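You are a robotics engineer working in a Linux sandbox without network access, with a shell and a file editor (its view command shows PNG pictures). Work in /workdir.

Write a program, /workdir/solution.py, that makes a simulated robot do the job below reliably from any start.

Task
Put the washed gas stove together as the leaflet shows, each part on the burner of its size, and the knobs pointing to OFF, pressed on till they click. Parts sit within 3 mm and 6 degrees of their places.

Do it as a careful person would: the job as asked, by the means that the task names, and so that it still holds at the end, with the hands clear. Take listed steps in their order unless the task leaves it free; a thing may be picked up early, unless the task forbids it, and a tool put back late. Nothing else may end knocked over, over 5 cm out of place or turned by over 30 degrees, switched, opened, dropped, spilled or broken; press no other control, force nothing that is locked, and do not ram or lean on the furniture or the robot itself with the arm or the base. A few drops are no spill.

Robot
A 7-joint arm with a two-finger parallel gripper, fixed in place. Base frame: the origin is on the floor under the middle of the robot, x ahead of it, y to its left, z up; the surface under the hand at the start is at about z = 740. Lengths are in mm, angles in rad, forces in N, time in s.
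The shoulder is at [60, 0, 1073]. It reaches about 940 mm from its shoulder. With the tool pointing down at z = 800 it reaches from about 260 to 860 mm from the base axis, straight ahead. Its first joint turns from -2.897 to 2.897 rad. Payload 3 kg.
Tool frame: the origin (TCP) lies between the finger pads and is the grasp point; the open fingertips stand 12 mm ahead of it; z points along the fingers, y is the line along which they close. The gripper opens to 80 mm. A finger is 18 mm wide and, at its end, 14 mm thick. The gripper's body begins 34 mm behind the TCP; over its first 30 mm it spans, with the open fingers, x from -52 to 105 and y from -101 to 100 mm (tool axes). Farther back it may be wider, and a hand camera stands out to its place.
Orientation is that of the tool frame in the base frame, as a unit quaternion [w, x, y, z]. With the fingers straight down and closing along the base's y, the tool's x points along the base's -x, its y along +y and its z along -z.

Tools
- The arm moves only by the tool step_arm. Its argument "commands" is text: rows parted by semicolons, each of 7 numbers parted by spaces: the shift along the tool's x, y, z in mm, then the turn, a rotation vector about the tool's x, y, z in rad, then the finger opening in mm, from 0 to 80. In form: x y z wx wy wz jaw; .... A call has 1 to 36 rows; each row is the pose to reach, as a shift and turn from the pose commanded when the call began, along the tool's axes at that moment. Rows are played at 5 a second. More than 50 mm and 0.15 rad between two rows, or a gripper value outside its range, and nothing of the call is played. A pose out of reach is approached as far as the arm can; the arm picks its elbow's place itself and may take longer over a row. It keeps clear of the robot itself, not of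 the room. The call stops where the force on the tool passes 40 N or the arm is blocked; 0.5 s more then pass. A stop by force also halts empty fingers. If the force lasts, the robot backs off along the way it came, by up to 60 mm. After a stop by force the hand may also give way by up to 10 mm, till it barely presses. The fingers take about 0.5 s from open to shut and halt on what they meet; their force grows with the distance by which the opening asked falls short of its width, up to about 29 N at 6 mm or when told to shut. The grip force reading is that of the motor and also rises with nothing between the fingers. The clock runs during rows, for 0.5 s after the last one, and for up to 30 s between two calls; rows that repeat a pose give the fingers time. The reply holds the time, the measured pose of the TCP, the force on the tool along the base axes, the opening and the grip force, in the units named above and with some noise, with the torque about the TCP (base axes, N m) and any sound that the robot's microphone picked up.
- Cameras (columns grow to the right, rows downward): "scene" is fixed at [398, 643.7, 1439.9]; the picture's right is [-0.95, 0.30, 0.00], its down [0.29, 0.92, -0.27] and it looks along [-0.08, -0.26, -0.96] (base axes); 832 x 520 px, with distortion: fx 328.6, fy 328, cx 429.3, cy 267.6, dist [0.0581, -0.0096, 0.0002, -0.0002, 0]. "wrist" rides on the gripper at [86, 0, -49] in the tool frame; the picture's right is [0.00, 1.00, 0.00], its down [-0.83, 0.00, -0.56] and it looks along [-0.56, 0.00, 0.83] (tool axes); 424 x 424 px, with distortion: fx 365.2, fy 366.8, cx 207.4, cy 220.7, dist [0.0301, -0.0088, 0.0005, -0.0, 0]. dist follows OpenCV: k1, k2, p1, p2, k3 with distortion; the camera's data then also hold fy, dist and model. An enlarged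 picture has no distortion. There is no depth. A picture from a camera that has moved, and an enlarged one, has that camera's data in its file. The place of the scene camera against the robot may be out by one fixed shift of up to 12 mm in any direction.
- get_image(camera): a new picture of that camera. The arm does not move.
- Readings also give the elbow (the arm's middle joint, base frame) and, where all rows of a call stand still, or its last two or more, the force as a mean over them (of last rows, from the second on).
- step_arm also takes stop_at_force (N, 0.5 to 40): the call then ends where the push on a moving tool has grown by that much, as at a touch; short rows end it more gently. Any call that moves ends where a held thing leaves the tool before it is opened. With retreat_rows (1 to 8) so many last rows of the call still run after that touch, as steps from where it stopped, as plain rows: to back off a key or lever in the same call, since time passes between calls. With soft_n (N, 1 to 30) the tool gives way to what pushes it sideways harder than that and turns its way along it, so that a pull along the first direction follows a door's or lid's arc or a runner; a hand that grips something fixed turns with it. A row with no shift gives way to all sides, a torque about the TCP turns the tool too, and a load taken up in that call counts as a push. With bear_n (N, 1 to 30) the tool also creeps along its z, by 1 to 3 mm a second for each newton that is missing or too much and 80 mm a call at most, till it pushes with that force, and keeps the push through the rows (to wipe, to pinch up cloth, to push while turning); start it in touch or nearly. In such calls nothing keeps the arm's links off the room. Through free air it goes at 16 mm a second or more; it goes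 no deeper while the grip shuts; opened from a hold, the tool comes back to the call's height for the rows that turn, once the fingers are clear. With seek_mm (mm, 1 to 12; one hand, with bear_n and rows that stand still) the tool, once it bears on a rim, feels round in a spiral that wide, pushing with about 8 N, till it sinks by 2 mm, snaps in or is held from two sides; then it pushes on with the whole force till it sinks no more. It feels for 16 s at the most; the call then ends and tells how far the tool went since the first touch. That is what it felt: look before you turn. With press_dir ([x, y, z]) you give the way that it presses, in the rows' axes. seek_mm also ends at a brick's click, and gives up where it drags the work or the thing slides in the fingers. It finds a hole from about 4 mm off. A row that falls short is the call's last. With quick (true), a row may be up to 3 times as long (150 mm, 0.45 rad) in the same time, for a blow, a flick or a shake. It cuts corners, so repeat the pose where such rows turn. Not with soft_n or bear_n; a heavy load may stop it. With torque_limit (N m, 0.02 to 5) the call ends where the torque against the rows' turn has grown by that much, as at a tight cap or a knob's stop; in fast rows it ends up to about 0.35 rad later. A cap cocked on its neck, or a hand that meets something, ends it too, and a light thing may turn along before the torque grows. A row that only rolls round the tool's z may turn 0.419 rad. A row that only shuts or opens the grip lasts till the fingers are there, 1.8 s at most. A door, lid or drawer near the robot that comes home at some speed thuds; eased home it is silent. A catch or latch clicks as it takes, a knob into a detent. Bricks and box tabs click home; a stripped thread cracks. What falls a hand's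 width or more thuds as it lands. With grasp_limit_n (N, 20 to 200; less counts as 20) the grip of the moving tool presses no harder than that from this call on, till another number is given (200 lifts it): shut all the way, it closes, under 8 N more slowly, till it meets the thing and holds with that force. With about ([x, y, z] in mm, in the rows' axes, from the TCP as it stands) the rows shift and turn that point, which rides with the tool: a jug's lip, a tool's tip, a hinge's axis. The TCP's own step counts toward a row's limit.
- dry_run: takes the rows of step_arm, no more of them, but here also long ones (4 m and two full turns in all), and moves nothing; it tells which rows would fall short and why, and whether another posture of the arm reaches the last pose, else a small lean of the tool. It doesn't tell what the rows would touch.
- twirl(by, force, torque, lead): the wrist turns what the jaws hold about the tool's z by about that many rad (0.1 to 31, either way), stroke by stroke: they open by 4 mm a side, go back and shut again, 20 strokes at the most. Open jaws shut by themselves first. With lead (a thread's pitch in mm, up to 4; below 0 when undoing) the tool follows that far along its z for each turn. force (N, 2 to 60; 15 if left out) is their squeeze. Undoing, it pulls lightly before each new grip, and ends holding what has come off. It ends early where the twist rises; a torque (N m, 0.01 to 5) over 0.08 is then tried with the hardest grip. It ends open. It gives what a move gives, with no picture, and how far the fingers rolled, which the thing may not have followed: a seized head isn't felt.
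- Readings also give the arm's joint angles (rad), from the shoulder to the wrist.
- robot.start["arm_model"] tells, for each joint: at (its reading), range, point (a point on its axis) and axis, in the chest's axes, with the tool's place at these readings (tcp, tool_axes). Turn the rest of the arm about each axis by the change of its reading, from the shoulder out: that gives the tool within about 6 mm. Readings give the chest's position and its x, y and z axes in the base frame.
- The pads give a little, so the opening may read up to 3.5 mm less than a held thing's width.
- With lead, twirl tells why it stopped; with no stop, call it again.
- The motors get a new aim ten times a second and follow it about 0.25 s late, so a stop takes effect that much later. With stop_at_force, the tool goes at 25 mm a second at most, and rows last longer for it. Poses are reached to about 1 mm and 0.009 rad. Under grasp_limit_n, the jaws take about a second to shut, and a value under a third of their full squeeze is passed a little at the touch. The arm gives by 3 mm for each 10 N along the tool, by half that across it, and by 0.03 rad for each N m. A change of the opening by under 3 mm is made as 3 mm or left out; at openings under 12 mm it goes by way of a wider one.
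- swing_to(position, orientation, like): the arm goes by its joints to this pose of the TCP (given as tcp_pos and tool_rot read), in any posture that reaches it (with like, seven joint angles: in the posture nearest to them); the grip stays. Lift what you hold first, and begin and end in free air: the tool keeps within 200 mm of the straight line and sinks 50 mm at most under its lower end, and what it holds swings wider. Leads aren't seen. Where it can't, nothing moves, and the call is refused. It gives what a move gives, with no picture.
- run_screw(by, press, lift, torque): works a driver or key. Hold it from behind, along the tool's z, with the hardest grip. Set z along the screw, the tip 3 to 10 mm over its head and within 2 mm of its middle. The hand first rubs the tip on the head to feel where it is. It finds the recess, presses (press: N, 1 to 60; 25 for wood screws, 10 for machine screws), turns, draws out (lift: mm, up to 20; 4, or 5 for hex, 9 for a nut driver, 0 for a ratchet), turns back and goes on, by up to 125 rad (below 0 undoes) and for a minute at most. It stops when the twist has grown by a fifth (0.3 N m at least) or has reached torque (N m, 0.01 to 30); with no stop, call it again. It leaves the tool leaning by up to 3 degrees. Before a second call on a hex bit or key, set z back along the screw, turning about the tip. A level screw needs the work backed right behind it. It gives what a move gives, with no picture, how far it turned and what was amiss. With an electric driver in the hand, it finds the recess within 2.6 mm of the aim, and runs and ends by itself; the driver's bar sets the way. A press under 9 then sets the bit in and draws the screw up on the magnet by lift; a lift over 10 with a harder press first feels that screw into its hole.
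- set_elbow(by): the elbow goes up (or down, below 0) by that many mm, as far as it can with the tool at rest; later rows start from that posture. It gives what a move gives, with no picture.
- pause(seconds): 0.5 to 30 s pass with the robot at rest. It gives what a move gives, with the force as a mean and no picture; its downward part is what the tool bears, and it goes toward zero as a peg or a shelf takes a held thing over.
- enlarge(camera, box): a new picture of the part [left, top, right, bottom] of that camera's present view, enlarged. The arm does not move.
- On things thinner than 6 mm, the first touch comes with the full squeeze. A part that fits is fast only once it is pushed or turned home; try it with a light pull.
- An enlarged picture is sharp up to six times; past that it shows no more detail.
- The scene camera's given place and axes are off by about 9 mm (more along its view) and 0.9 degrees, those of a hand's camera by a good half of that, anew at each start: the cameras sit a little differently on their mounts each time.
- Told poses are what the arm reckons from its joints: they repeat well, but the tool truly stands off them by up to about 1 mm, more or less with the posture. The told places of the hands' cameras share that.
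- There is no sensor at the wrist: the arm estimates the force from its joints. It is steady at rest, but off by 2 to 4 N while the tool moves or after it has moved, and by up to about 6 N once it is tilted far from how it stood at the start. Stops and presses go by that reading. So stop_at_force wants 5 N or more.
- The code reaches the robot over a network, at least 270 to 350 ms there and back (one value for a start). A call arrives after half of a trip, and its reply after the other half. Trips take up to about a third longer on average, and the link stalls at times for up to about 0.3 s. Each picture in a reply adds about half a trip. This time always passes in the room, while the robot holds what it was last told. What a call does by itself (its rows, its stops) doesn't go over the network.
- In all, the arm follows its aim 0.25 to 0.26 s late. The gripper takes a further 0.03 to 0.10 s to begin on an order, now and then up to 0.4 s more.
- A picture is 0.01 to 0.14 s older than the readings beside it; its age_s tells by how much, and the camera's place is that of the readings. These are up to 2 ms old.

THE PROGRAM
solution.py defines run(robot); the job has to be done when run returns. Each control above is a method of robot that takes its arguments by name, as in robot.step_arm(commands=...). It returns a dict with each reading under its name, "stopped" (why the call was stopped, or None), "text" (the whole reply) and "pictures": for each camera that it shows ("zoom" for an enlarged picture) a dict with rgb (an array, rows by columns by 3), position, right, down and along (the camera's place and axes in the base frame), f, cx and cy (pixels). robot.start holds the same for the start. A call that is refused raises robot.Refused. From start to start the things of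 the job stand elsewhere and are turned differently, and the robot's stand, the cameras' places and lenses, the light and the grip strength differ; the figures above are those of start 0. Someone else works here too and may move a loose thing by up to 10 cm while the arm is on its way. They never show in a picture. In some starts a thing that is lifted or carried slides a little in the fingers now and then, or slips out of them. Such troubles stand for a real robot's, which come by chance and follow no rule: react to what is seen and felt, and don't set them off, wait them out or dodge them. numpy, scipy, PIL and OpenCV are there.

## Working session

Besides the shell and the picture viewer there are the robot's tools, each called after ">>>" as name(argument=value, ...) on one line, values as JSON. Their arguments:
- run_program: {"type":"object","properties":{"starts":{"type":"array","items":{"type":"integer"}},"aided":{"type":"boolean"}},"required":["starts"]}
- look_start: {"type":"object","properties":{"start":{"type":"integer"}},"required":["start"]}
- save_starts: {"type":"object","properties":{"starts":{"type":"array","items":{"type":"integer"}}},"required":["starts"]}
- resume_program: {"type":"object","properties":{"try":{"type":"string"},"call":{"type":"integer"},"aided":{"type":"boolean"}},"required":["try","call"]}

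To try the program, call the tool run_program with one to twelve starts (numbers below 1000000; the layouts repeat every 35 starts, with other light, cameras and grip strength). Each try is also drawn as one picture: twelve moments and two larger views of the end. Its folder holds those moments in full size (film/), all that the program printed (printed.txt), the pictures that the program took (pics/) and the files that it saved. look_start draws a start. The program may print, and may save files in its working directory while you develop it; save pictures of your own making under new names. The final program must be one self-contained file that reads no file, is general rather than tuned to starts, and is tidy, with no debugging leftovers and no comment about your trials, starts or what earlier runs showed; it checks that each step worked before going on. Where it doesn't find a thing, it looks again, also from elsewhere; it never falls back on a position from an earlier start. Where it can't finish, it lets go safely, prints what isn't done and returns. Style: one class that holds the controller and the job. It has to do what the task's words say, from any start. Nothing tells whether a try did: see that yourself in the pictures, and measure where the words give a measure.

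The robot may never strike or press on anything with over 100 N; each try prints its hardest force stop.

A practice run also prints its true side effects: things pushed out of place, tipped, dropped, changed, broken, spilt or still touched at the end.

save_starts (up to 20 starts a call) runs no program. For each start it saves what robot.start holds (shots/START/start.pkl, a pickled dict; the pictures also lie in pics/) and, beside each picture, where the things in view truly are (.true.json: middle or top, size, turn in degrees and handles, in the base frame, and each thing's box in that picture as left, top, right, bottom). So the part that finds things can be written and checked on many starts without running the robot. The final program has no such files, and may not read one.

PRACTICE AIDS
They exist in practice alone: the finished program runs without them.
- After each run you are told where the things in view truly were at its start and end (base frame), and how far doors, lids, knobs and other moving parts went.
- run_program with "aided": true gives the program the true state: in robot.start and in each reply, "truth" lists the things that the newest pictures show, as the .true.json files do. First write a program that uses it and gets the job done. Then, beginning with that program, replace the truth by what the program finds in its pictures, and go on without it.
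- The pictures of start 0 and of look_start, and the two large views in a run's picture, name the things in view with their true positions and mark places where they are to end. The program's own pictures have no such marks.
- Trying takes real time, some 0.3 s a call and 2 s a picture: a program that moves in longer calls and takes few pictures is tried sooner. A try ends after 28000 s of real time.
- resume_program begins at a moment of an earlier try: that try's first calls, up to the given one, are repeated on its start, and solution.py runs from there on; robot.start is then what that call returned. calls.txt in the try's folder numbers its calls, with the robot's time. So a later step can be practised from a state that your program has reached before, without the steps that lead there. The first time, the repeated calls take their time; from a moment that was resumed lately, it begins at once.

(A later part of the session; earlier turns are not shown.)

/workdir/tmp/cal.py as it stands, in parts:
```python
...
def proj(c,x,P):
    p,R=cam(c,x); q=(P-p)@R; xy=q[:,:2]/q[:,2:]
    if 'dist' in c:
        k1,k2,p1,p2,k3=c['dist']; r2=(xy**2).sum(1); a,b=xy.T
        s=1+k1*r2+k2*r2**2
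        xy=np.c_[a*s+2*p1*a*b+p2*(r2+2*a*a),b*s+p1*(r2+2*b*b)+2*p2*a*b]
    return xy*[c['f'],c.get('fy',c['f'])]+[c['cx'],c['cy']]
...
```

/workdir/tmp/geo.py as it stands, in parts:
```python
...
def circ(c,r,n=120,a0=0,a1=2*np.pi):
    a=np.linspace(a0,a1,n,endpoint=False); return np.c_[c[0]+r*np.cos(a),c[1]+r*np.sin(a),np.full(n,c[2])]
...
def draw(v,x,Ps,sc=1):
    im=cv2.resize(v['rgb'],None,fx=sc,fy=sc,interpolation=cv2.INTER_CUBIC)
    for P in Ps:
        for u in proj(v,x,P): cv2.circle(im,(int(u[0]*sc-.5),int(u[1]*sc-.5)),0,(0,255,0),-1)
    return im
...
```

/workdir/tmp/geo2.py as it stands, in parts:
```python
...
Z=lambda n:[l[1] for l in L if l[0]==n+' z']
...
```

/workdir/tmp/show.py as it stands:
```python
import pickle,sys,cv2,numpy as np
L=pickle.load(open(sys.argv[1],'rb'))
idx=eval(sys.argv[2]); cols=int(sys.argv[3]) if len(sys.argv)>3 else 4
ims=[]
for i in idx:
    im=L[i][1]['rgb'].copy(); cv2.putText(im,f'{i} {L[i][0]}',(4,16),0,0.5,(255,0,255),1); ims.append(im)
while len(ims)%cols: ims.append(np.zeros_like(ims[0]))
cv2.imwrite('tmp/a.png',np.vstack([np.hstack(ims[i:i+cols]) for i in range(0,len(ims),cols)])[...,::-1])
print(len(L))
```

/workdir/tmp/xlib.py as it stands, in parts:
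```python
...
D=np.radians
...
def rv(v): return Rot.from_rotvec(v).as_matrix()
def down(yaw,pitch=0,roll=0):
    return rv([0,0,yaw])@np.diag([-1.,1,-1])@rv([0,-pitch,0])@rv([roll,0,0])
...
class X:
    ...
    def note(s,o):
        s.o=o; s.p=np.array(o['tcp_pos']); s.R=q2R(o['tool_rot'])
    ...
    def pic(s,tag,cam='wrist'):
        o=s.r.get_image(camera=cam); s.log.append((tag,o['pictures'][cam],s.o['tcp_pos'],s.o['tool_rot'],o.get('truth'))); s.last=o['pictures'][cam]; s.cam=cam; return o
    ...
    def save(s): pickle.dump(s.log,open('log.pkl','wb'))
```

View /workdir/tmp/a.png

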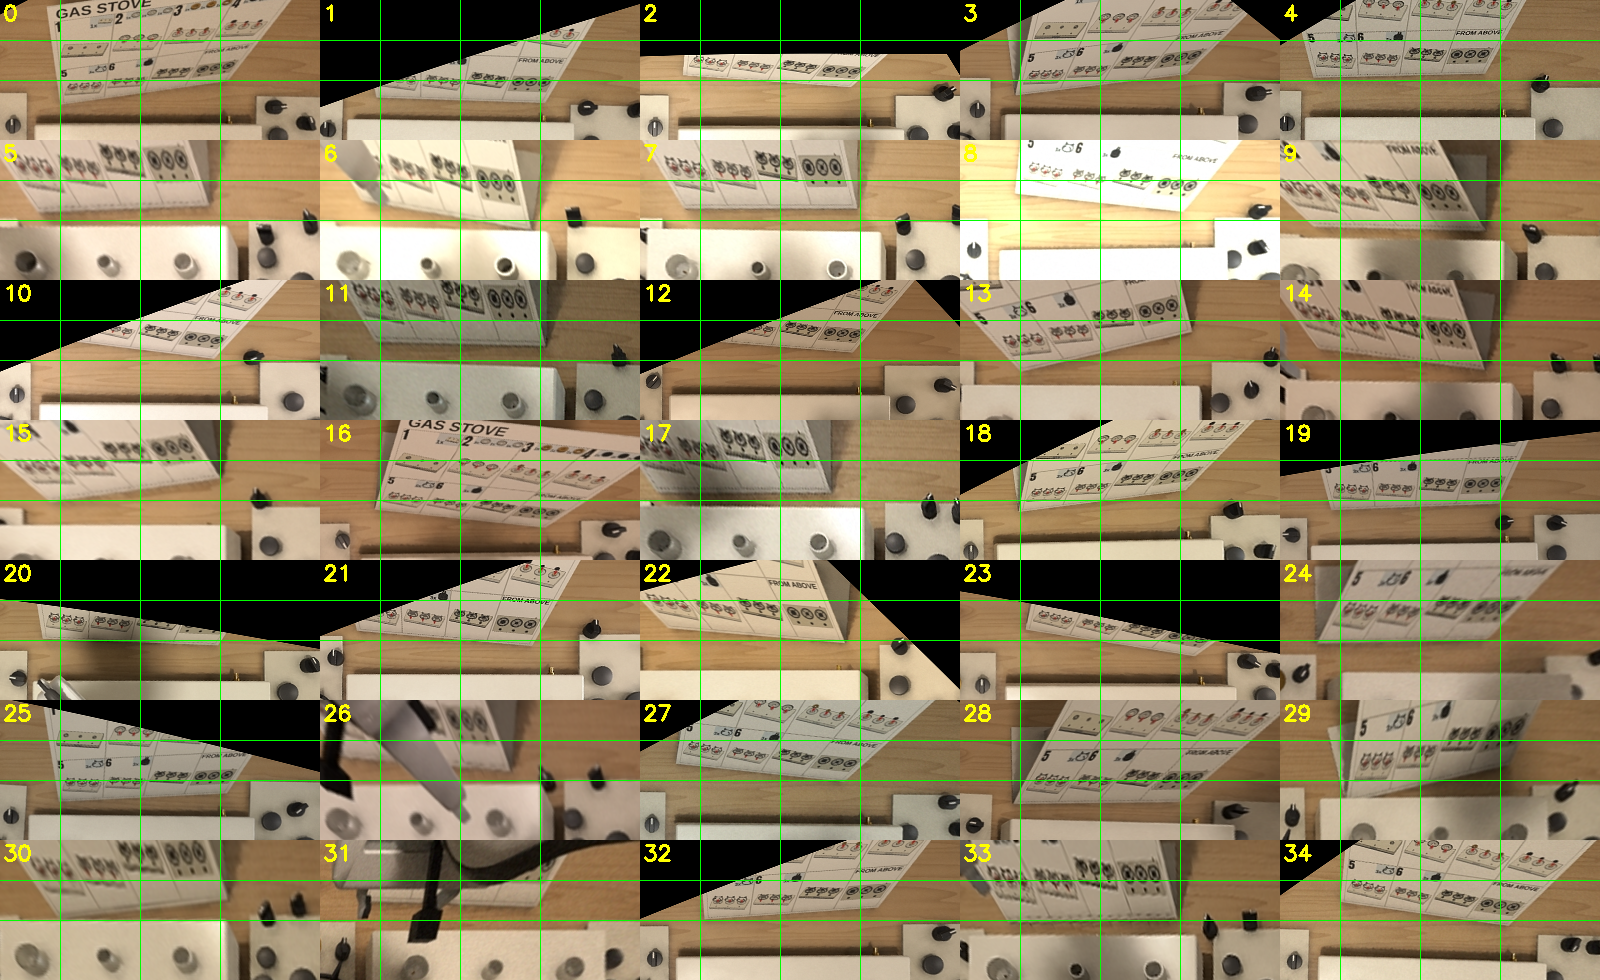

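```bash
cd /workdir; cat > tmp/geo4.py <<'E'
import sys; sys.path.insert(0,'tmp')
from geo2 import *
def box(a,b):
    P=[]
    for ax in range(3):
        o=[i for i in range(3) if i!=ax]
        for u in (a[o[0]],b[o[0]]):
            for v in (a[o[1]],b[o[1]]):
                q=np.zeros((25,3)); q[:,ax]=np.linspace(a[ax],b[ax],25); q[:,o[0]]=u; q[:,o[1]]=v; P.append(q)
    return np.vstack(P)
def tri(V,uvs,c,yaw):
    f=least_squares(lambda P:np.concatenate([proj(v,x,P[None])[0]-u for v,u in zip(V,uvs) if u is not None]),np.array(c,float))
    return (f.x-c)@rv([0,0,yaw]),abs(f.fun).max()
K=Z('stove knob'); c=np.array([588.28,390.43,748.7]); yk=np.radians(-92)
o=lambda *a:[None if p is None else (p[0]-424*i,p[1]-424) for i,p in enumerate(a)]
print('line in',tri(K,o((199,628),(618,658),(1067,663),(1485,679)),c,yk))
print('line out',tri(K,o((149,698),(550,698),(1097,723),(1490,724)),c,yk))
ims=[]
P=np.vstack([box([-5.5,-17,15],[5.5,19,27]),circ([0,0,0],18),circ([0,0,15],18)])@rv([0,0,yk]).T+c
ims.append(np.hstack([draw(v,x,[P]) for v in K]))
S=Z('pan support'); c=np.array([465.25,445,748.7]); 
P=np.vstack([np.vstack([box([30,-3,44],[73,3,54]),box([65,-3,8],[73,3,44])])@rv([0,0,np.radians(-77+45+90*k)]).T for k in range(4)]+[circ([0,0,z],r) for z in (0,8) for r in (65.5,73)])+c
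cv2.imwrite('tmp/a.png',np.vstack([ims[0],np.hstack([draw(v,x,[P],2) for v in (S[0],S[3])])])[...,::-1])
E
python3 tmp/geo4.py
```

```text
line in (array([-0.02 ,  2.814, 27.289]), np.float64(1.0836708668600465))
line out (array([ 0.119, 16.595, 27.226]), np.float64(2.7058531404020414))
```

View /workdir/tmp/a.png

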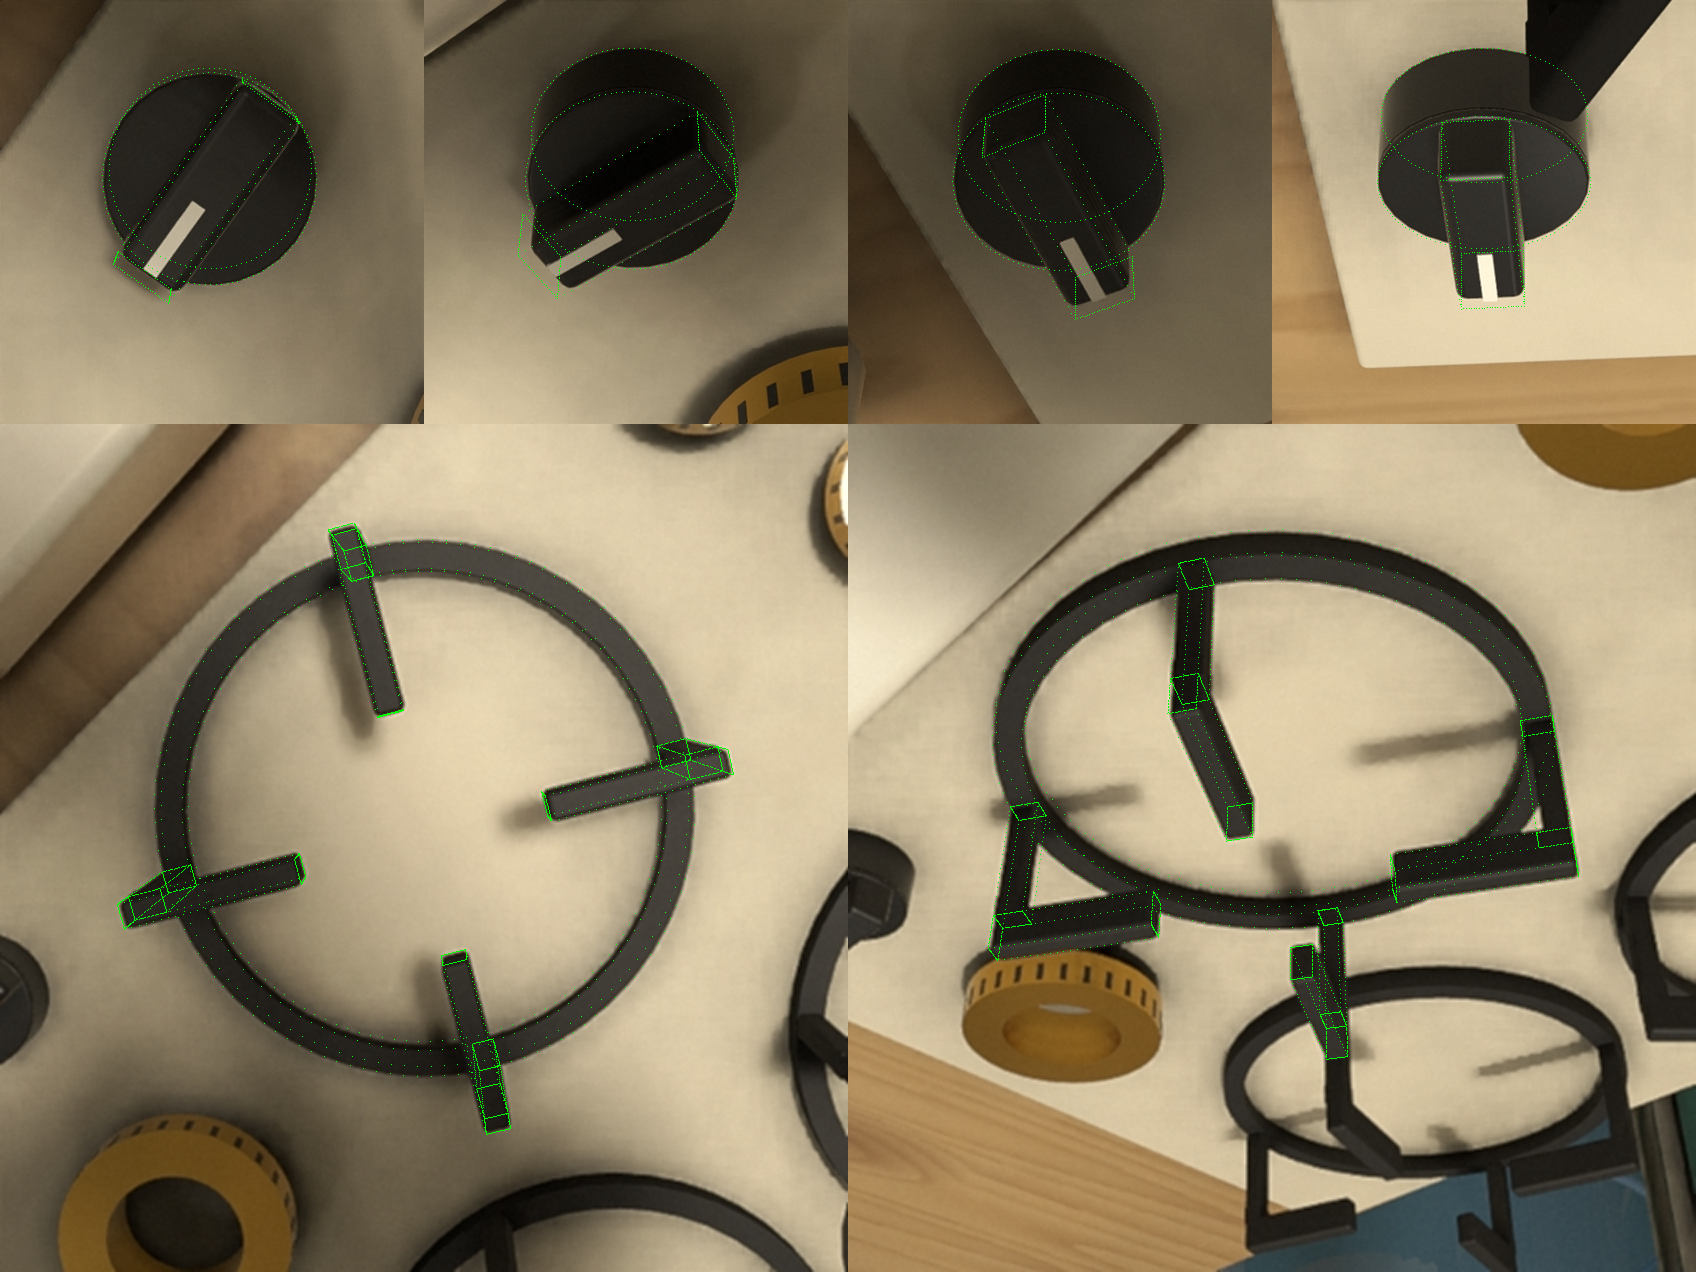

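```bash
cd /workdir; cat > tmp/exp_base.py <<'E'
def extra(o): return [l for l in o['text'].split('\n')[7:] if not l.startswith(('joint','elbow','chest','stops so'))]
class Y(X):
    def __init__(s,r):
        X.__init__(s,r); s.cp=s.p.copy(); s.cR=s.R.copy()
        s.c=np.array([514.1,78.49,806.5]); s.a=-1.576; s.yaw=s.a+np.pi/2
    def go(s,p,R=None,step=30,hold=1,say=None,**kw):
        p=np.array(p,float); R=s.cR if R is None else R
        d=s.cR.T@(p-s.cp); w=Rot.from_matrix(s.cR.T@R).as_rotvec()
        n=int(max(np.linalg.norm(d)/step,np.linalg.norm(w)/0.12))+1
        rows=[list(d*(i/n))+list(w*(i/n))+[s.jaw] for i in range(1,n+1)]+[list(d)+list(w)+[s.jaw]]*hold
        o=s.r.step_arm(commands='; '.join(' '.join('%.4f'%v for v in r) for r in rows),**kw); s.note(o)
        e=s.p-p; er=Rot.from_matrix(s.R@R.T).as_rotvec()
        if o['stopped'] or 'out of reach' in o['text']: s.cp=s.p.copy(); s.cR=s.R.copy()
        else:
            k=0.8 if np.linalg.norm(d)>150 else 0.15 if abs(o['ft_force'][2])<5 else 0
            s.cp=p+k*e; s.cR=rv(0.15*er)@R
        if say or o['stopped'] or extra(o): print(say,'z',s.p[2],'err',e.round(1),o['ft_force'],o['moment'],o['width'],o['gripper_force'],[t[:110] for t in extra(o)])
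        return o
    def grip(s,w,**kw):
        o=X.grip(s,w,**kw); print('grip',w,o['width'],o['gripper_force'],o['ft_force'],extra(o)); return o
    def tr(s,name,o):
        print('   truth',[(t['centre'],t['yaw'],t['tilt'],t['foot_top_z']) for t in o['truth'] if t['name']==name and np.linalg.norm(np.array(t['centre'])-s.p)<200])
    def pick(s,P,R,jaw,z=900):
        s.jaw=jaw; s.go([s.p[0],s.p[1],z]); s.go([P[0],P[1],z],R); s.go(P+[0,0,25],R); s.go(P,R,step=4,stop_at_force=8,say='at grasp'); s.grip(0); s.go(P+[0,0,20],R,step=8,say='lifted'); s.go([P[0],P[1],z],R)
    def put(s,P,R,jaw,name,z=900):
        s.go([P[0],P[1],z],R); s.go(P+[0,0,30],R); s.tr(name,s.pic(name)); s.go(P+[0,0,1.5],R,step=2,stop_at_force=6,say='near'); s.go(P-[0,0,3],R,step=0.5,stop_at_force=6,say='down')
        s.grip(jaw); s.go(P+[0,0,60],R); s.tr(name,s.pic(name+' placed'))
E
cat tmp/xlib.py tmp/exp_base.py > solution.py; cat >> solution.py <<'E'
def run(robot):
    x=Y(robot); S=x.S; yaw=x.yaw; A=np.array
    R=down(D(-90)); c=A([529.77,-456.4,748.6])
    x.go([450,-200,950],R)
    x.pick(c-R[:,1]*61.2+[0,0,15.5],R,22)
    R=down(yaw); x.put(S(-170,0,15.5)-R[:,1]*61.2,R,16,'large drip dish')
    R=down(D(20)); x.pick(A([596.3,475.25,748.6+22]),R,78)
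    R=down(yaw); x.put(S(-170,0,18+14),R,76,'large burner crown')
    R=down(D(-30)); x.pick(A([487.77,-339.47,748.6+19]),R,80)
    R=down(yaw); x.put(S(-170,0,30+12),R,78,'large burner cap')
    R=down(D(-77+45)); x.pick(A([465.25,445,748.6+49])+R[:,0]*42,R,26,930)
    R=down(yaw+D(45)); x.put(S(-170,0,49)+R[:,0]*42,R,20,'pan support',930)
    R=down(D(-2)); x.pick(A([588.28,390.43,748.6+27.5]),R,26,930)
    R=down(yaw); P=S(-170,-130,2+27.5)
    x.go([P[0],P[1],930],R); x.go(P+[0,0,25],R); x.tr('stove knob',x.pic('knob'))
    for dz in (14,12,10,8,6,4,2,1,0,-1,-2,-3,-4,-6,-8):
        o=x.go(P+[0,0,dz],R,step=0.7,hold=2,say=f'dz{dz}')
        if o['stopped']: break
    x.grip(24); x.go(P+[0,0,60],R); x.tr('stove knob',x.pic('knob placed'))
    x.save()
E
```

```text
(no output)
```

>>> run_program(starts=[9], aided=true)

```text
start 9: the program crashed; ended at 27 s after 13 calls; force stops 0; side effects: cook dish0 is still touched; picture: runs/009_start9/film.png
truly, at the start (base frame, mm): gas stove middle [488.0, 78.0, 782.0], turned -90.0 degrees; large drip dish middle [530.0, -457.0, 754.0], turned -90.0 degrees; large burner crown middle [597.0, 475.0, 758.0], turned -92.0 degrees; large burner cap middle [488.0, -340.0, 755.0], turned 77.0 degrees; pan support middle [387.0, 613.0, 775.0], turned -92.0 degrees; small drip dish middle [375.0, -457.0, 754.0], turned -90.0 degrees; small burner crown middle [318.0, 478.0, 758.0], turned -108.0 degrees; small burner cap middle [570.0, -250.0, 755.0], turned -90.0 degrees; pan support middle [465.0, 444.0, 775.0], turned -77.0 degrees; medium drip dish middle [370.0, -295.0, 754.0], turned -90.0 degrees; medium burner crown middle [325.0, 409.0, 758.0], turned -93.0 degrees; medium burner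 cap middle [490.0, -240.0, 755.0], turned -90.0 degrees; pan support middle [556.0, 606.0, 775.0], turned -62.0 degrees; stove knob middle [588.0, 390.0, 761.0], turned -92.0 degrees; stove knob middle [666.0, -220.0, 761.0], turned 164.0 degrees; stove knob middle [659.0, -405.0, 761.0], turned 168.0 degrees
truly, at the end (base frame, mm): gas stove middle [488.0, 78.0, 782.0], turned -90.0 degrees; large drip dish middle [515.0, 248.0, 825.0], turned 0.0 degrees; large burner crown middle [597.0, 475.0, 758.0], turned -92.0 degrees; large burner cap middle [488.0, -340.0, 755.0], turned 77.0 degrees; pan support middle [387.0, 613.0, 775.0], turned -92.0 degrees; small drip dish middle [375.0, -457.0, 754.0], turned -90.0 degrees; small burner crown middle [318.0, 478.0, 758.0], turned -108.0 degrees; small burner cap middle [570.0, -250.0, 755.0], turned -90.0 degrees; pan support middle [465.0, 444.0, 775.0], turned -77.0 degrees; medium drip dish middle [370.0, -295.0, 754.0], turned -90.0 degrees; medium burner crown middle [325.0, 409.0, 758.0], turned -93.0 degrees; medium burner cap middle [490.0, -240.0, 755.0], turned -90.0 degrees; pan support middle [556.0, 606.0, 775.0], turned -62.0 degrees; stove knob middle [666.0, -220.0, 761.0], turned 164.0 degrees; stove knob middle [659.0, -405.0, 761.0], turned 168.0 degrees; stove leaflet middle [781.0, 114.0, 873.0], turned -91.0 degrees
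at grasp z 764.0 err [-0.2  0.  -0.1] [0.4, 0.9, -0.1] [0.03, -0.03, 0.04] 21.7 0.1 []
grip 0 0.3 39.9 [0.0, -0.1, 1.9] ['gripper_force: 39.9']
lifted z 783.3 err [ 0.   0.1 -0.8] [1.2, -0.1, -0.5] [0.11, 0.13, -0.02] 0.0 39.6 []
   truth [([515.0, 246.0, 834.0], 0.0, 8, [819.0, 848.0])]
near z 843.4 err [-0.2  1.8 19.9] [0.7, 3.9, -0.7] [0.09, 0.13, -0.03] 0.0 38.6 ['stopped in row 7: the force on the tool changed by as much as was asked; the commanded pose now lies on the ro']
Traceback (most recent call last):
  File "solution.py", line 79, in run
    R=down(yaw); x.put(S(-170,0,15.5)-R[:,1]*61.2,R,16,'large drip dish')
                 ~~~~~^^^^^^^^^^^^^^^^^^^^^^^^^^^^^^^^^^^^^^^^^^^^^^^^^^^
  File "solution.py", line 72, in put
    s.go([P[0],P[1],z],R); s.go(P+[0,0,30],R); s.tr(name,s.pic(name)); s.go(P+[0,0,1.5],R,step=2,stop_at_force=6,say='near'); s.go(P-[0,0,3],R,step=0.5,stop_at_force=6,say='down')
                                                                                                                              ~~~~^^^^^^^^^^^^^^^^^^^^^^^^^^^^^^^^^^^^^^^^^^^^^^^^^
  File "solution.py", line 57, in go
    o=s.r.step_arm(commands='; '.join(' '.join('%.4f'%v for v in r) for r in rows),**kw); s.note(o)
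Refused: the rows must be a list of 1 to 36 entries
```

```bash
cd /workdir; python3 - <<'E'
s=open('solution.py').read()
s=s.replace("n=int(max(np.linalg.norm(d)/step,np.linalg.norm(w)/0.12))+1","n=min(33,int(max(np.linalg.norm(d)/step,np.linalg.norm(w)/0.12))+1)")
s=s.replace("x.pick(c-R[:,1]*61.2+[0,0,15.5],R,22)","T=rv([D(-9),0,0]); print((R@T)[:,2],R[:,1]); x.pick(c-R[:,1]*62.3+[0,0,15.5],R@T,22)").replace("x.put(S(-170,0,15.5)-R[:,1]*61.2,R,16","x.put(S(-170,0,15.5)-R[:,1]*62.3,R@T,16").replace("t[:110]","t[:210]")
open('solution.py','w').write(s)
E
```

```text
(no output)
```

>>> run_program(starts=[9], aided=true)

```text
start 9: the program ran to its end; ended at 176 s after 89 calls; force stops 0; side effects: none; picture: runs/010_start9/film.png
truly, at the start (base frame, mm): gas stove middle [488.0, 78.0, 782.0], turned -90.0 degrees; large drip dish middle [530.0, -457.0, 754.0], turned -90.0 degrees; large burner crown middle [597.0, 475.0, 758.0], turned -92.0 degrees; large burner cap middle [488.0, -340.0, 755.0], turned 77.0 degrees; pan support middle [387.0, 613.0, 775.0], turned -92.0 degrees; small drip dish middle [375.0, -457.0, 754.0], turned -90.0 degrees; small burner crown middle [318.0, 478.0, 758.0], turned -108.0 degrees; small burner cap middle [570.0, -250.0, 755.0], turned -90.0 degrees; pan support middle [465.0, 444.0, 775.0], turned -77.0 degrees; medium drip dish middle [370.0, -295.0, 754.0], turned -90.0 degrees; medium burner crown middle [325.0, 409.0, 758.0], turned -93.0 degrees; medium burner cap middle [490.0, -240.0, 755.0], turned -90.0 degrees; pan support middle [556.0, 606.0, 775.0], turned -62.0 degrees; stove knob middle [588.0, 390.0, 761.0], turned -92.0 degrees; stove knob middle [666.0, -220.0, 761.0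], turned 164.0 degrees; stove knob middle [659.0, -405.0, 761.0], turned 168.0 degrees
truly, at the end (base frame, mm): gas stove middle [488.0, 78.0, 782.0], turned -90.0 degrees; large drip dish middle [515.0, 247.0, 812.0], turned 0.0 degrees; large burner crown middle [515.0, 248.0, 826.0], turned -108.0 degrees; large burner cap middle [516.0, 249.0, 837.0], turned 100.0 degrees; pan support middle [387.0, 613.0, 775.0], turned -92.0 degrees; small drip dish middle [375.0, -457.0, 754.0], turned -90.0 degrees; small burner crown middle [318.0, 478.0, 758.0], turned -108.0 degrees; small burner cap middle [570.0, -250.0, 755.0], turned -90.0 degrees; pan support middle [510.0, 246.0, 833.0], turned 1.0 degrees; medium drip dish middle [370.0, -295.0, 754.0], turned -90.0 degrees; medium burner crown middle [325.0, 409.0, 758.0], turned -93.0 degrees; medium burner cap middle [490.0, -240.0, 755.0], turned -90.0 degrees; pan support middle [556.0, 606.0, 775.0], turned -62.0 degrees; stove knob middle [385.0, 249.0, 823.0], turned -90.0 degrees; stove knob middle [666.0, -220.0, 761.0], turned 164.0 degrees; stove knob middle [659.0, -405.0, 761.0], turned 168.0 degrees
.04] 6.8 40.3 []
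   truth [([515.0, 248.0, 863.0], 0.0, 0, [835.0, 890.0])]
near z 856.7 err [ 0.8 -0.  -0.3] [1.1, 0.2, -2.3] [-0.09, 0.28, -0.04] 6.8 40.2 []
down z 855.9 err [ 0.6 -0.2  3.4] [0.7, 0.3, -2.7] [-0.18, 0.2, 0.02] 6.8 40.5 ["stopped in row 8: the force on the tool changed by as much as was asked; the commanded pose now lies on the row's line, as far along as the tool got"]
grip 20 19.8 0.1 [0.7, 0.1, -0.5] ['gripper_force: 0.1']
   truth [([516.0, 249.0, 833.0], 0.0, 0, [806.0, 860.0])]
at grasp z 776.3 err [0.2 0.1 0.2] [0.5, 0.8, 0.8] [-0.13, 0.11, 0.0] 25.7 0.0 []
grip 0 10.8 39.8 [0.1, 0.2, 0.7] ['gripper_force: 39.8']
lifted z 795.9 err [ 0.5  0.3 -0.2] [-0.2, -0.5, 0.3] [0.05, -0.05, -0.08] 10.8 39.9 []
   truth [([384.0, 250.0, 846.0], -90.0, 0, [833.0, 860.0])]
dz14 z 849.7 err [-0.4 -0.1 -0.3] [-0.5, -0.2, -0.1] [-0.02, -0.03, -0.09] 10.8 40.1 ['gripper_force: 40.1']
dz12 z 848.6 err [-0.6  0.   0.6] [-0.4, 0.2, 0.4] [-0.01, 0.01, -0.07] 10.8 40.1 ['gripper_force: 40.1']
dz10 z 846.2 err [ 0.2 -0.2  0.2] [0.5, 0.6, 0.0] [-0.03, -0.06, 0.02] 10.8 40.3 ['gripper_force: 40.3']
dz8 z 844.6 err [ 0.4 -0.1  0.6] [0.3, 0.4, 0.1] [0.03, -0.01, 0.09] 10.8 39.8 ['gripper_force: 39.8']
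dz6 z 842.0 err [ 0.2 -0.2  0. ] [0.8, -0.4, 0.3] [0.17, 0.08, -0.01] 10.8 40.2 ['gripper_force: 40.2']
dz4 z 839.8 err [ 0.4 -0.3 -0.2] [0.1, -1.6, 0.3] [0.24, 0.07, -0.02] 10.8 39.9 ['gripper_force: 39.9']
dz2 z 838.6 err [ 0.3 -0.5  0.6] [0.3, -1.1, 1.0] [0.24, 0.08, 0.0] 10.8 40.5 ['gripper_force: 40.5']
dz1 z 838.6 err [ 0.4 -0.4  1.6] [0.2, -1.2, 2.9] [0.25, 0.11, 0.0] 10.8 40.0 ['gripper_force: 40.0']
dz0 z 838.5 err [ 0.6 -0.3  2.5] [2.1, -4.0, 7.7] [0.18, 0.09, 0.01] 10.8 40.4 ['gripper_force: 40.4']
dz-1 z 838.5 err [ 0.5 -0.3  3.5] [2.0, -4.1, 7.8] [0.18, 0.09, 0.01] 10.8 39.9 ['gripper_force: 39.9']
dz-2 z 838.4 err [ 0.5 -0.3  4.4] [1.2, -4.6, 10.6] [0.16, 0.1, 0.0] 10.8 39.9 ['gripper_force: 39.9']
dz-3 z 838.4 err [ 0.7 -0.2  5.4] [0.4, -5.0, 13.0] [0.19, 0.08, 0.07] 10.8 40.1 ['gripper_force: 40.1']
dz-4 z 838.4 err [ 0.7 -0.2  6.4] [-0.3, -5.7, 15.6] [0.17, 0.11, 0.07] 10.8 39.6 ['gripper_force: 39.6']
dz-6 z 838.2 err [ 0.7 -0.3  8.2] [-2.1, -5.6, 21.0] [-0.07, 0.08, 0.02] 10.8 40.2 ['gripper_force: 40.2']
dz-8 z 837.4 err [ 0.6 -0.7  9.4] [-2.9, -6.4, 24.0] [-0.08, 0.11, 0.08] 10.8 39.8 ['gripper_force: 39.8', 'heard: snap']
grip 24 23.9 0.0 [-0.5, -0.1, 0.2] ['gripper_force: 0.0']
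   truth [([385.0, 249.0, 823.0], -90.0, 0, [809.0, 836.0])]
```

```bash
cd /workdir; head -36 runs/010_start9/printed.txt | cut -c1-170; python3 tmp/show.py runs/010_start9/log.pkl "range(0,10)" 4
```

```text
[ 1.56434465e-01  3.47354290e-17 -9.87688341e-01] [1.00000000e+00 2.22044605e-16 0.00000000e+00]
at grasp z 764.1 err [0.2 0.1 0. ] [0.1, 0.9, -0.2] [-0.01, -0.03, 0.09] 21.7 0.1 []
grip 0 0.0 38.8 [-0.4, 1.4, -0.5] ['gripper_force: 38.8']
lifted z 784.1 err [0.4 0.4 0. ] [2.1, 0.1, -0.5] [0.08, 0.32, 0.01] 0.0 38.3 []
   truth [([517.0, 247.0, 841.0], 0.0, 1, [834.0, 849.0])]
near z 823.9 err [0.4 0.  0.4] [-0.6, 0.7, -1.8] [-0.01, 0.0, 0.05] 0.0 38.8 []
down z 821.9 err [0.3 0.1 2.9] [-0.7, 1.0, -0.5] [0.13, 0.08, 0.05] 0.0 38.6 ["stopped in row 6: the force on the tool changed by as much as was asked; the commanded pose
grip 16 16.1 0.0 [0.0, 0.3, -0.6] ['gripper_force: 0.0']
   truth [([516.0, 247.0, 812.0], 0.0, 0, [806.0, 818.0])]
at grasp z 771.0 err [ 0.3 -0.1  0.4] [0.5, -0.7, -0.4] [0.03, 0.06, 0.08] 77.8 0.0 []
grip 0 61.7 40.7 [0.6, -0.9, -0.2] ['gripper_force: 40.7']
lifted z 790.9 err [-0.3 -0.1  0.3] [0.0, 0.6, -2.3] [-0.08, -0.06, -0.09] 60.5 36.4 []
   truth [([514.0, 249.0, 852.0], -108.0, 1, [841.0, 862.0])]
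near z 842.2 err [0.9 0.  2.2] [0.1, 0.3, -0.2] [-0.06, 0.02, 0.06] 60.5 35.5 ["stopped in row 16: the force on the tool changed by as much as was asked; the commanded po
down z 842.1 err [1.  0.  6.6] [0.0, 1.0, -0.7] [-0.02, -0.03, 0.05] 60.5 35.4 ["stopped in row 6: the force on the tool changed by as much as was asked; the commanded po
grip 76 76.6 0.0 [-0.4, 1.1, -0.4] ['gripper_force: 0.0']
   truth [([515.0, 248.0, 826.0], -108.0, 0, [816.0, 836.0])]
at grasp z 767.2 err [ 0.2  0.3 -0.4] [0.3, 1.5, -0.3] [-0.03, 0.01, 0.05] 80.0 0.0 []
grip 0 64.8 40.0 [-0.2, 0.4, 0.6] ['gripper_force: 40.0']
lifted z 787.4 err [ 0.1 -0.1 -0.2] [-0.6, -1.0, -1.0] [-0.03, 0.07, 0.0] 64.8 39.8 []
   truth [([516.0, 248.0, 863.0], 100.0, 0, [855.0, 871.0])]
near z 852.7 err [0.4 0.1 2.7] [0.2, -0.2, 0.4] [0.09, -0.03, 0.02] 64.2 38.6 ["stopped in row 16: the force on the tool changed by as much as was asked; the commanded po
down z 852.7 err [0.5 0.1 7.2] [-0.4, 0.0, 0.3] [0.05, -0.07, 0.06] 64.2 38.2 ["stopped in row 6: the force on the tool changed by as much as was asked; the commanded pos
grip 78 78.4 0.1 [0.0, 0.2, 0.0] ['gripper_force: 0.1']
   truth [([516.0, 249.0, 837.0], 100.0, 0, [830.0, 845.0])]
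at grasp z 798.0 err [0.5 0.1 0.4] [0.8, 0.5, -0.3] [-0.04, 0.1, 0.01] 26.4 0.0 []
grip 0 6.8 40.3 [0.7, 0.6, -0.2] ['gripper_force: 40.3']
lifted z 817.7 err [ 0.3 -0.2  0.1] [-1.1, 1.1, -4.1] [-0.06, -0.03, 0.04] 6.8 40.3 []
   truth [([515.0, 248.0, 863.0], 0.0, 0, [835.0, 890.0])]
near z 856.7 err [ 0.8 -0.  -0.3] [1.1, 0.2, -2.3] [-0.09, 0.28, -0.04] 6.8 40.2 []
down z 855.9 err [ 0.6 -0.2  3.4] [0.7, 0.3, -2.7] [-0.18, 0.2, 0.02] 6.8 40.5 ["stopped in row 8: the force on the tool changed by as much as was asked; the commanded po
grip 20 19.8 0.1 [0.7, 0.1, -0.5] ['gripper_force: 0.1']
   truth [([516.0, 249.0, 833.0], 0.0, 0, [806.0, 860.0])]
at grasp z 776.3 err [0.2 0.1 0.2] [0.5, 0.8, 0.8] [-0.13, 0.11, 0.0] 25.7 0.0 []
grip 0 10.8 39.8 [0.1, 0.2, 0.7] ['gripper_force: 39.8']
lifted z 795.9 err [ 0.5  0.3 -0.2] [-0.2, -0.5, 0.3] [0.05, -0.05, -0.08] 10.8 39.9 []
10
```

View /workdir/tmp/a.png

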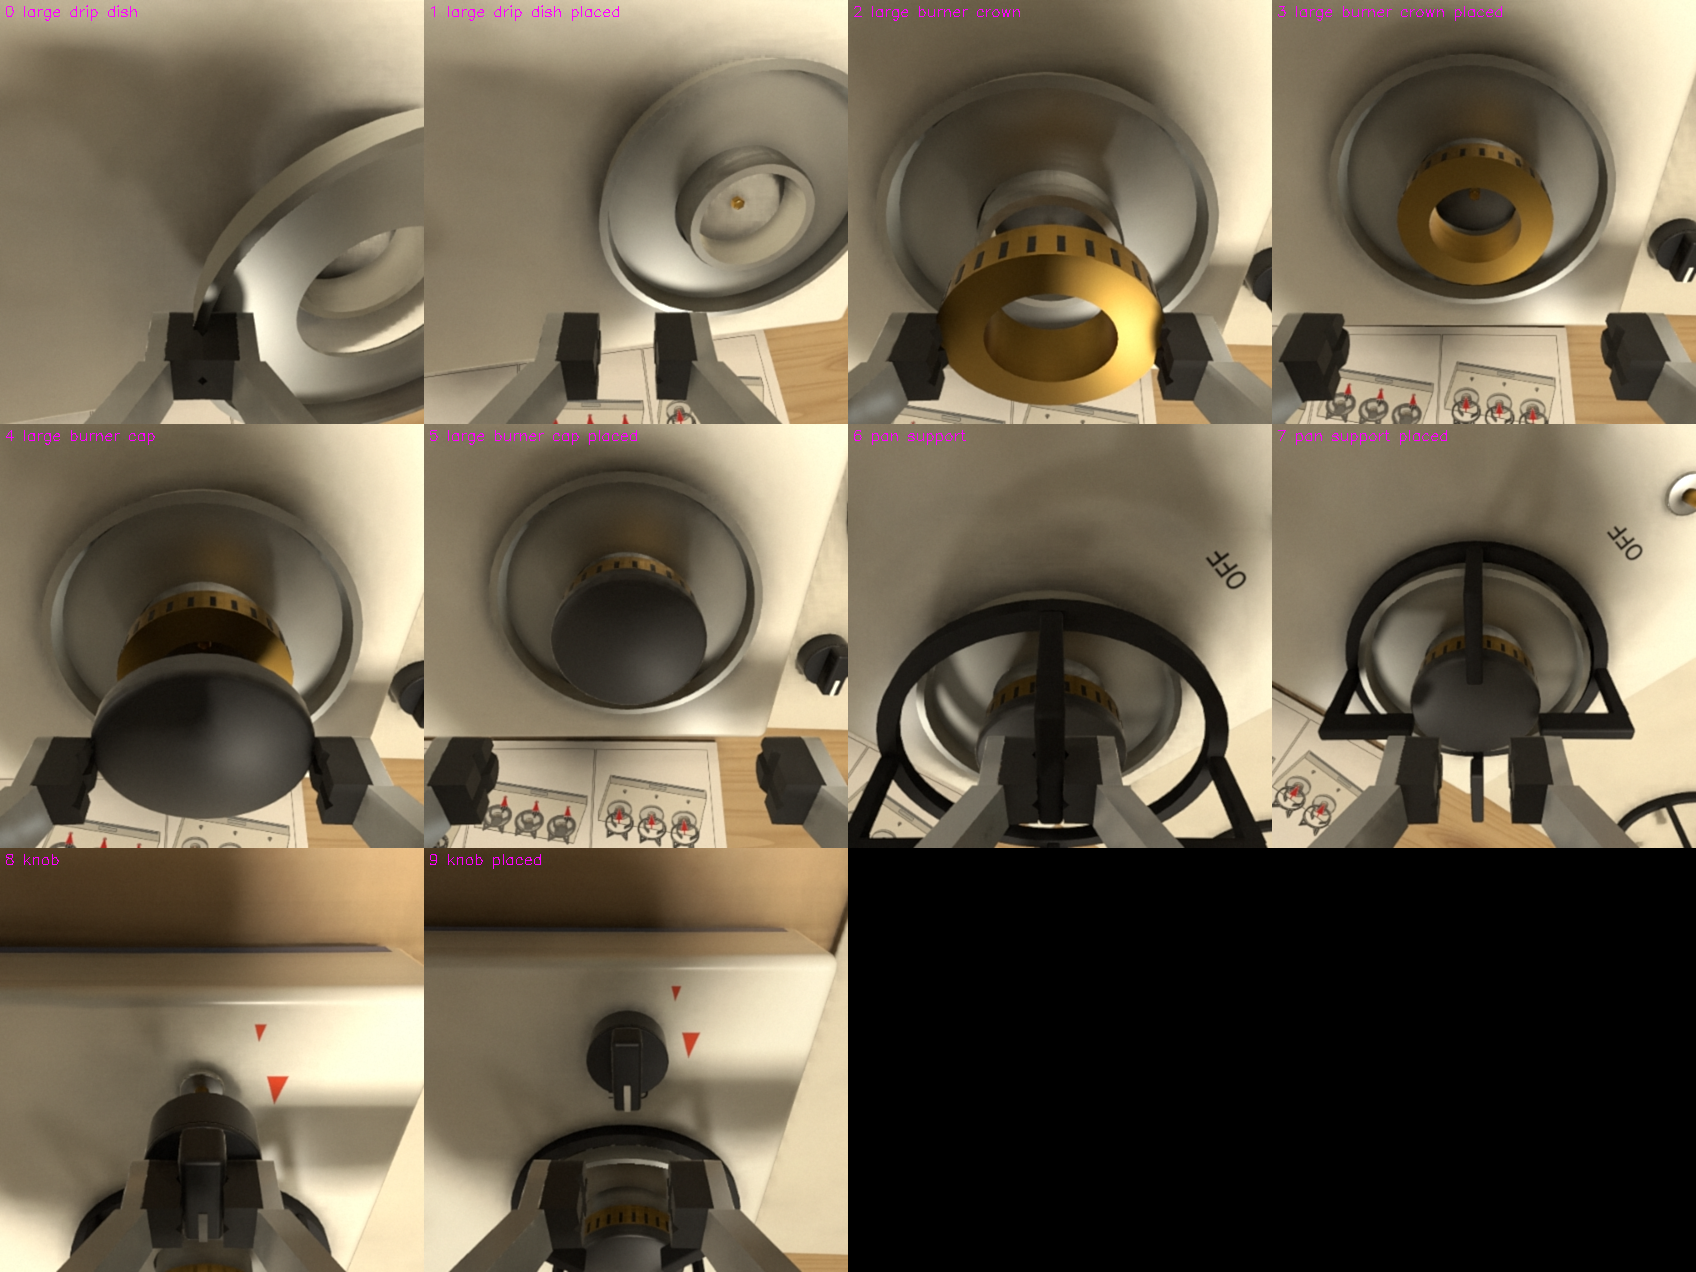

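```bash
cd /workdir; python3 - <<'E'
import pickle,cv2,numpy as np
L=pickle.load(open('runs/010_start9/log.pkl','rb'))
for l in L[6:]:
    print(l[0],l[2],[(t['name'][:12],t['centre'],t['yaw']) for t in l[4] if abs(t['centre'][1]-248)<20 and abs(t['centre'][0]-515)<30])
E
ls runs/010_start9/film; tail -22 runs/010_start9/calls.txt | tr '\n' ';'
```

```text
pan support [484.7, 218.2, 884.9] [('large drip d', [516.0, 247.0, 812.0], 0.0), ('large burner', [515.0, 248.0, 826.0], -108.0), ('large burner', [516.0, 249.0, 837.0], 100.0), ('pan support', [515.0, 248.0, 863.0], 0.0)]
pan support placed [484.4, 219.3, 915.4] [('large drip d', [516.0, 247.0, 812.0], 0.0), ('large burner', [515.0, 248.0, 826.0], -108.0), ('large burner', [516.0, 249.0, 837.0], 100.0), ('pan support', [516.0, 249.0, 833.0], 0.0)]
knob [384.7, 249.8, 861.0] [('large drip d', [515.0, 247.0, 812.0], 0.0), ('large burner', [515.0, 248.0, 826.0], -108.0), ('large burner', [516.0, 249.0, 837.0], 100.0), ('pan support', [510.0, 246.0, 833.0], 1.0)]
knob placed [385.4, 249.2, 895.9] [('large drip d', [515.0, 247.0, 812.0], 0.0), ('large burner', [515.0, 248.0, 826.0], -108.0), ('large burner', [516.0, 249.0, 837.0], 100.0), ('pan support', [510.0, 246.0, 833.0], 1.0)]
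00_0s.png
01_12s.png
02_29s.png
03_39s.png
04_57s.png
05_69s.png
06_90s.png
07_101s.png
08_120s.png
09_135s.png
10_164s.png
11_176s.png
68 137.2 s step_arm;69 140.1 s step_arm;70 141.7 s step_arm;71 142.1 s get_image;72 146.7 s step_arm;73 148.6 s step_arm;74 150.4 s step_arm;75 152.2 s step_arm;76 154.1 s step_arm;77 155.9 s step_arm;78 157.7 s step_arm;79 159.4 s step_arm;80 161.0 s step_arm;81 162.7 s step_arm;82 164.3 s step_arm;83 166.0 s step_arm;84 167.6 s step_arm;85 169.5 s step_arm;86 171.3 s step_arm;87 173.6 s step_arm;88 175.2 s step_arm;89 175.6 s get_image;
```

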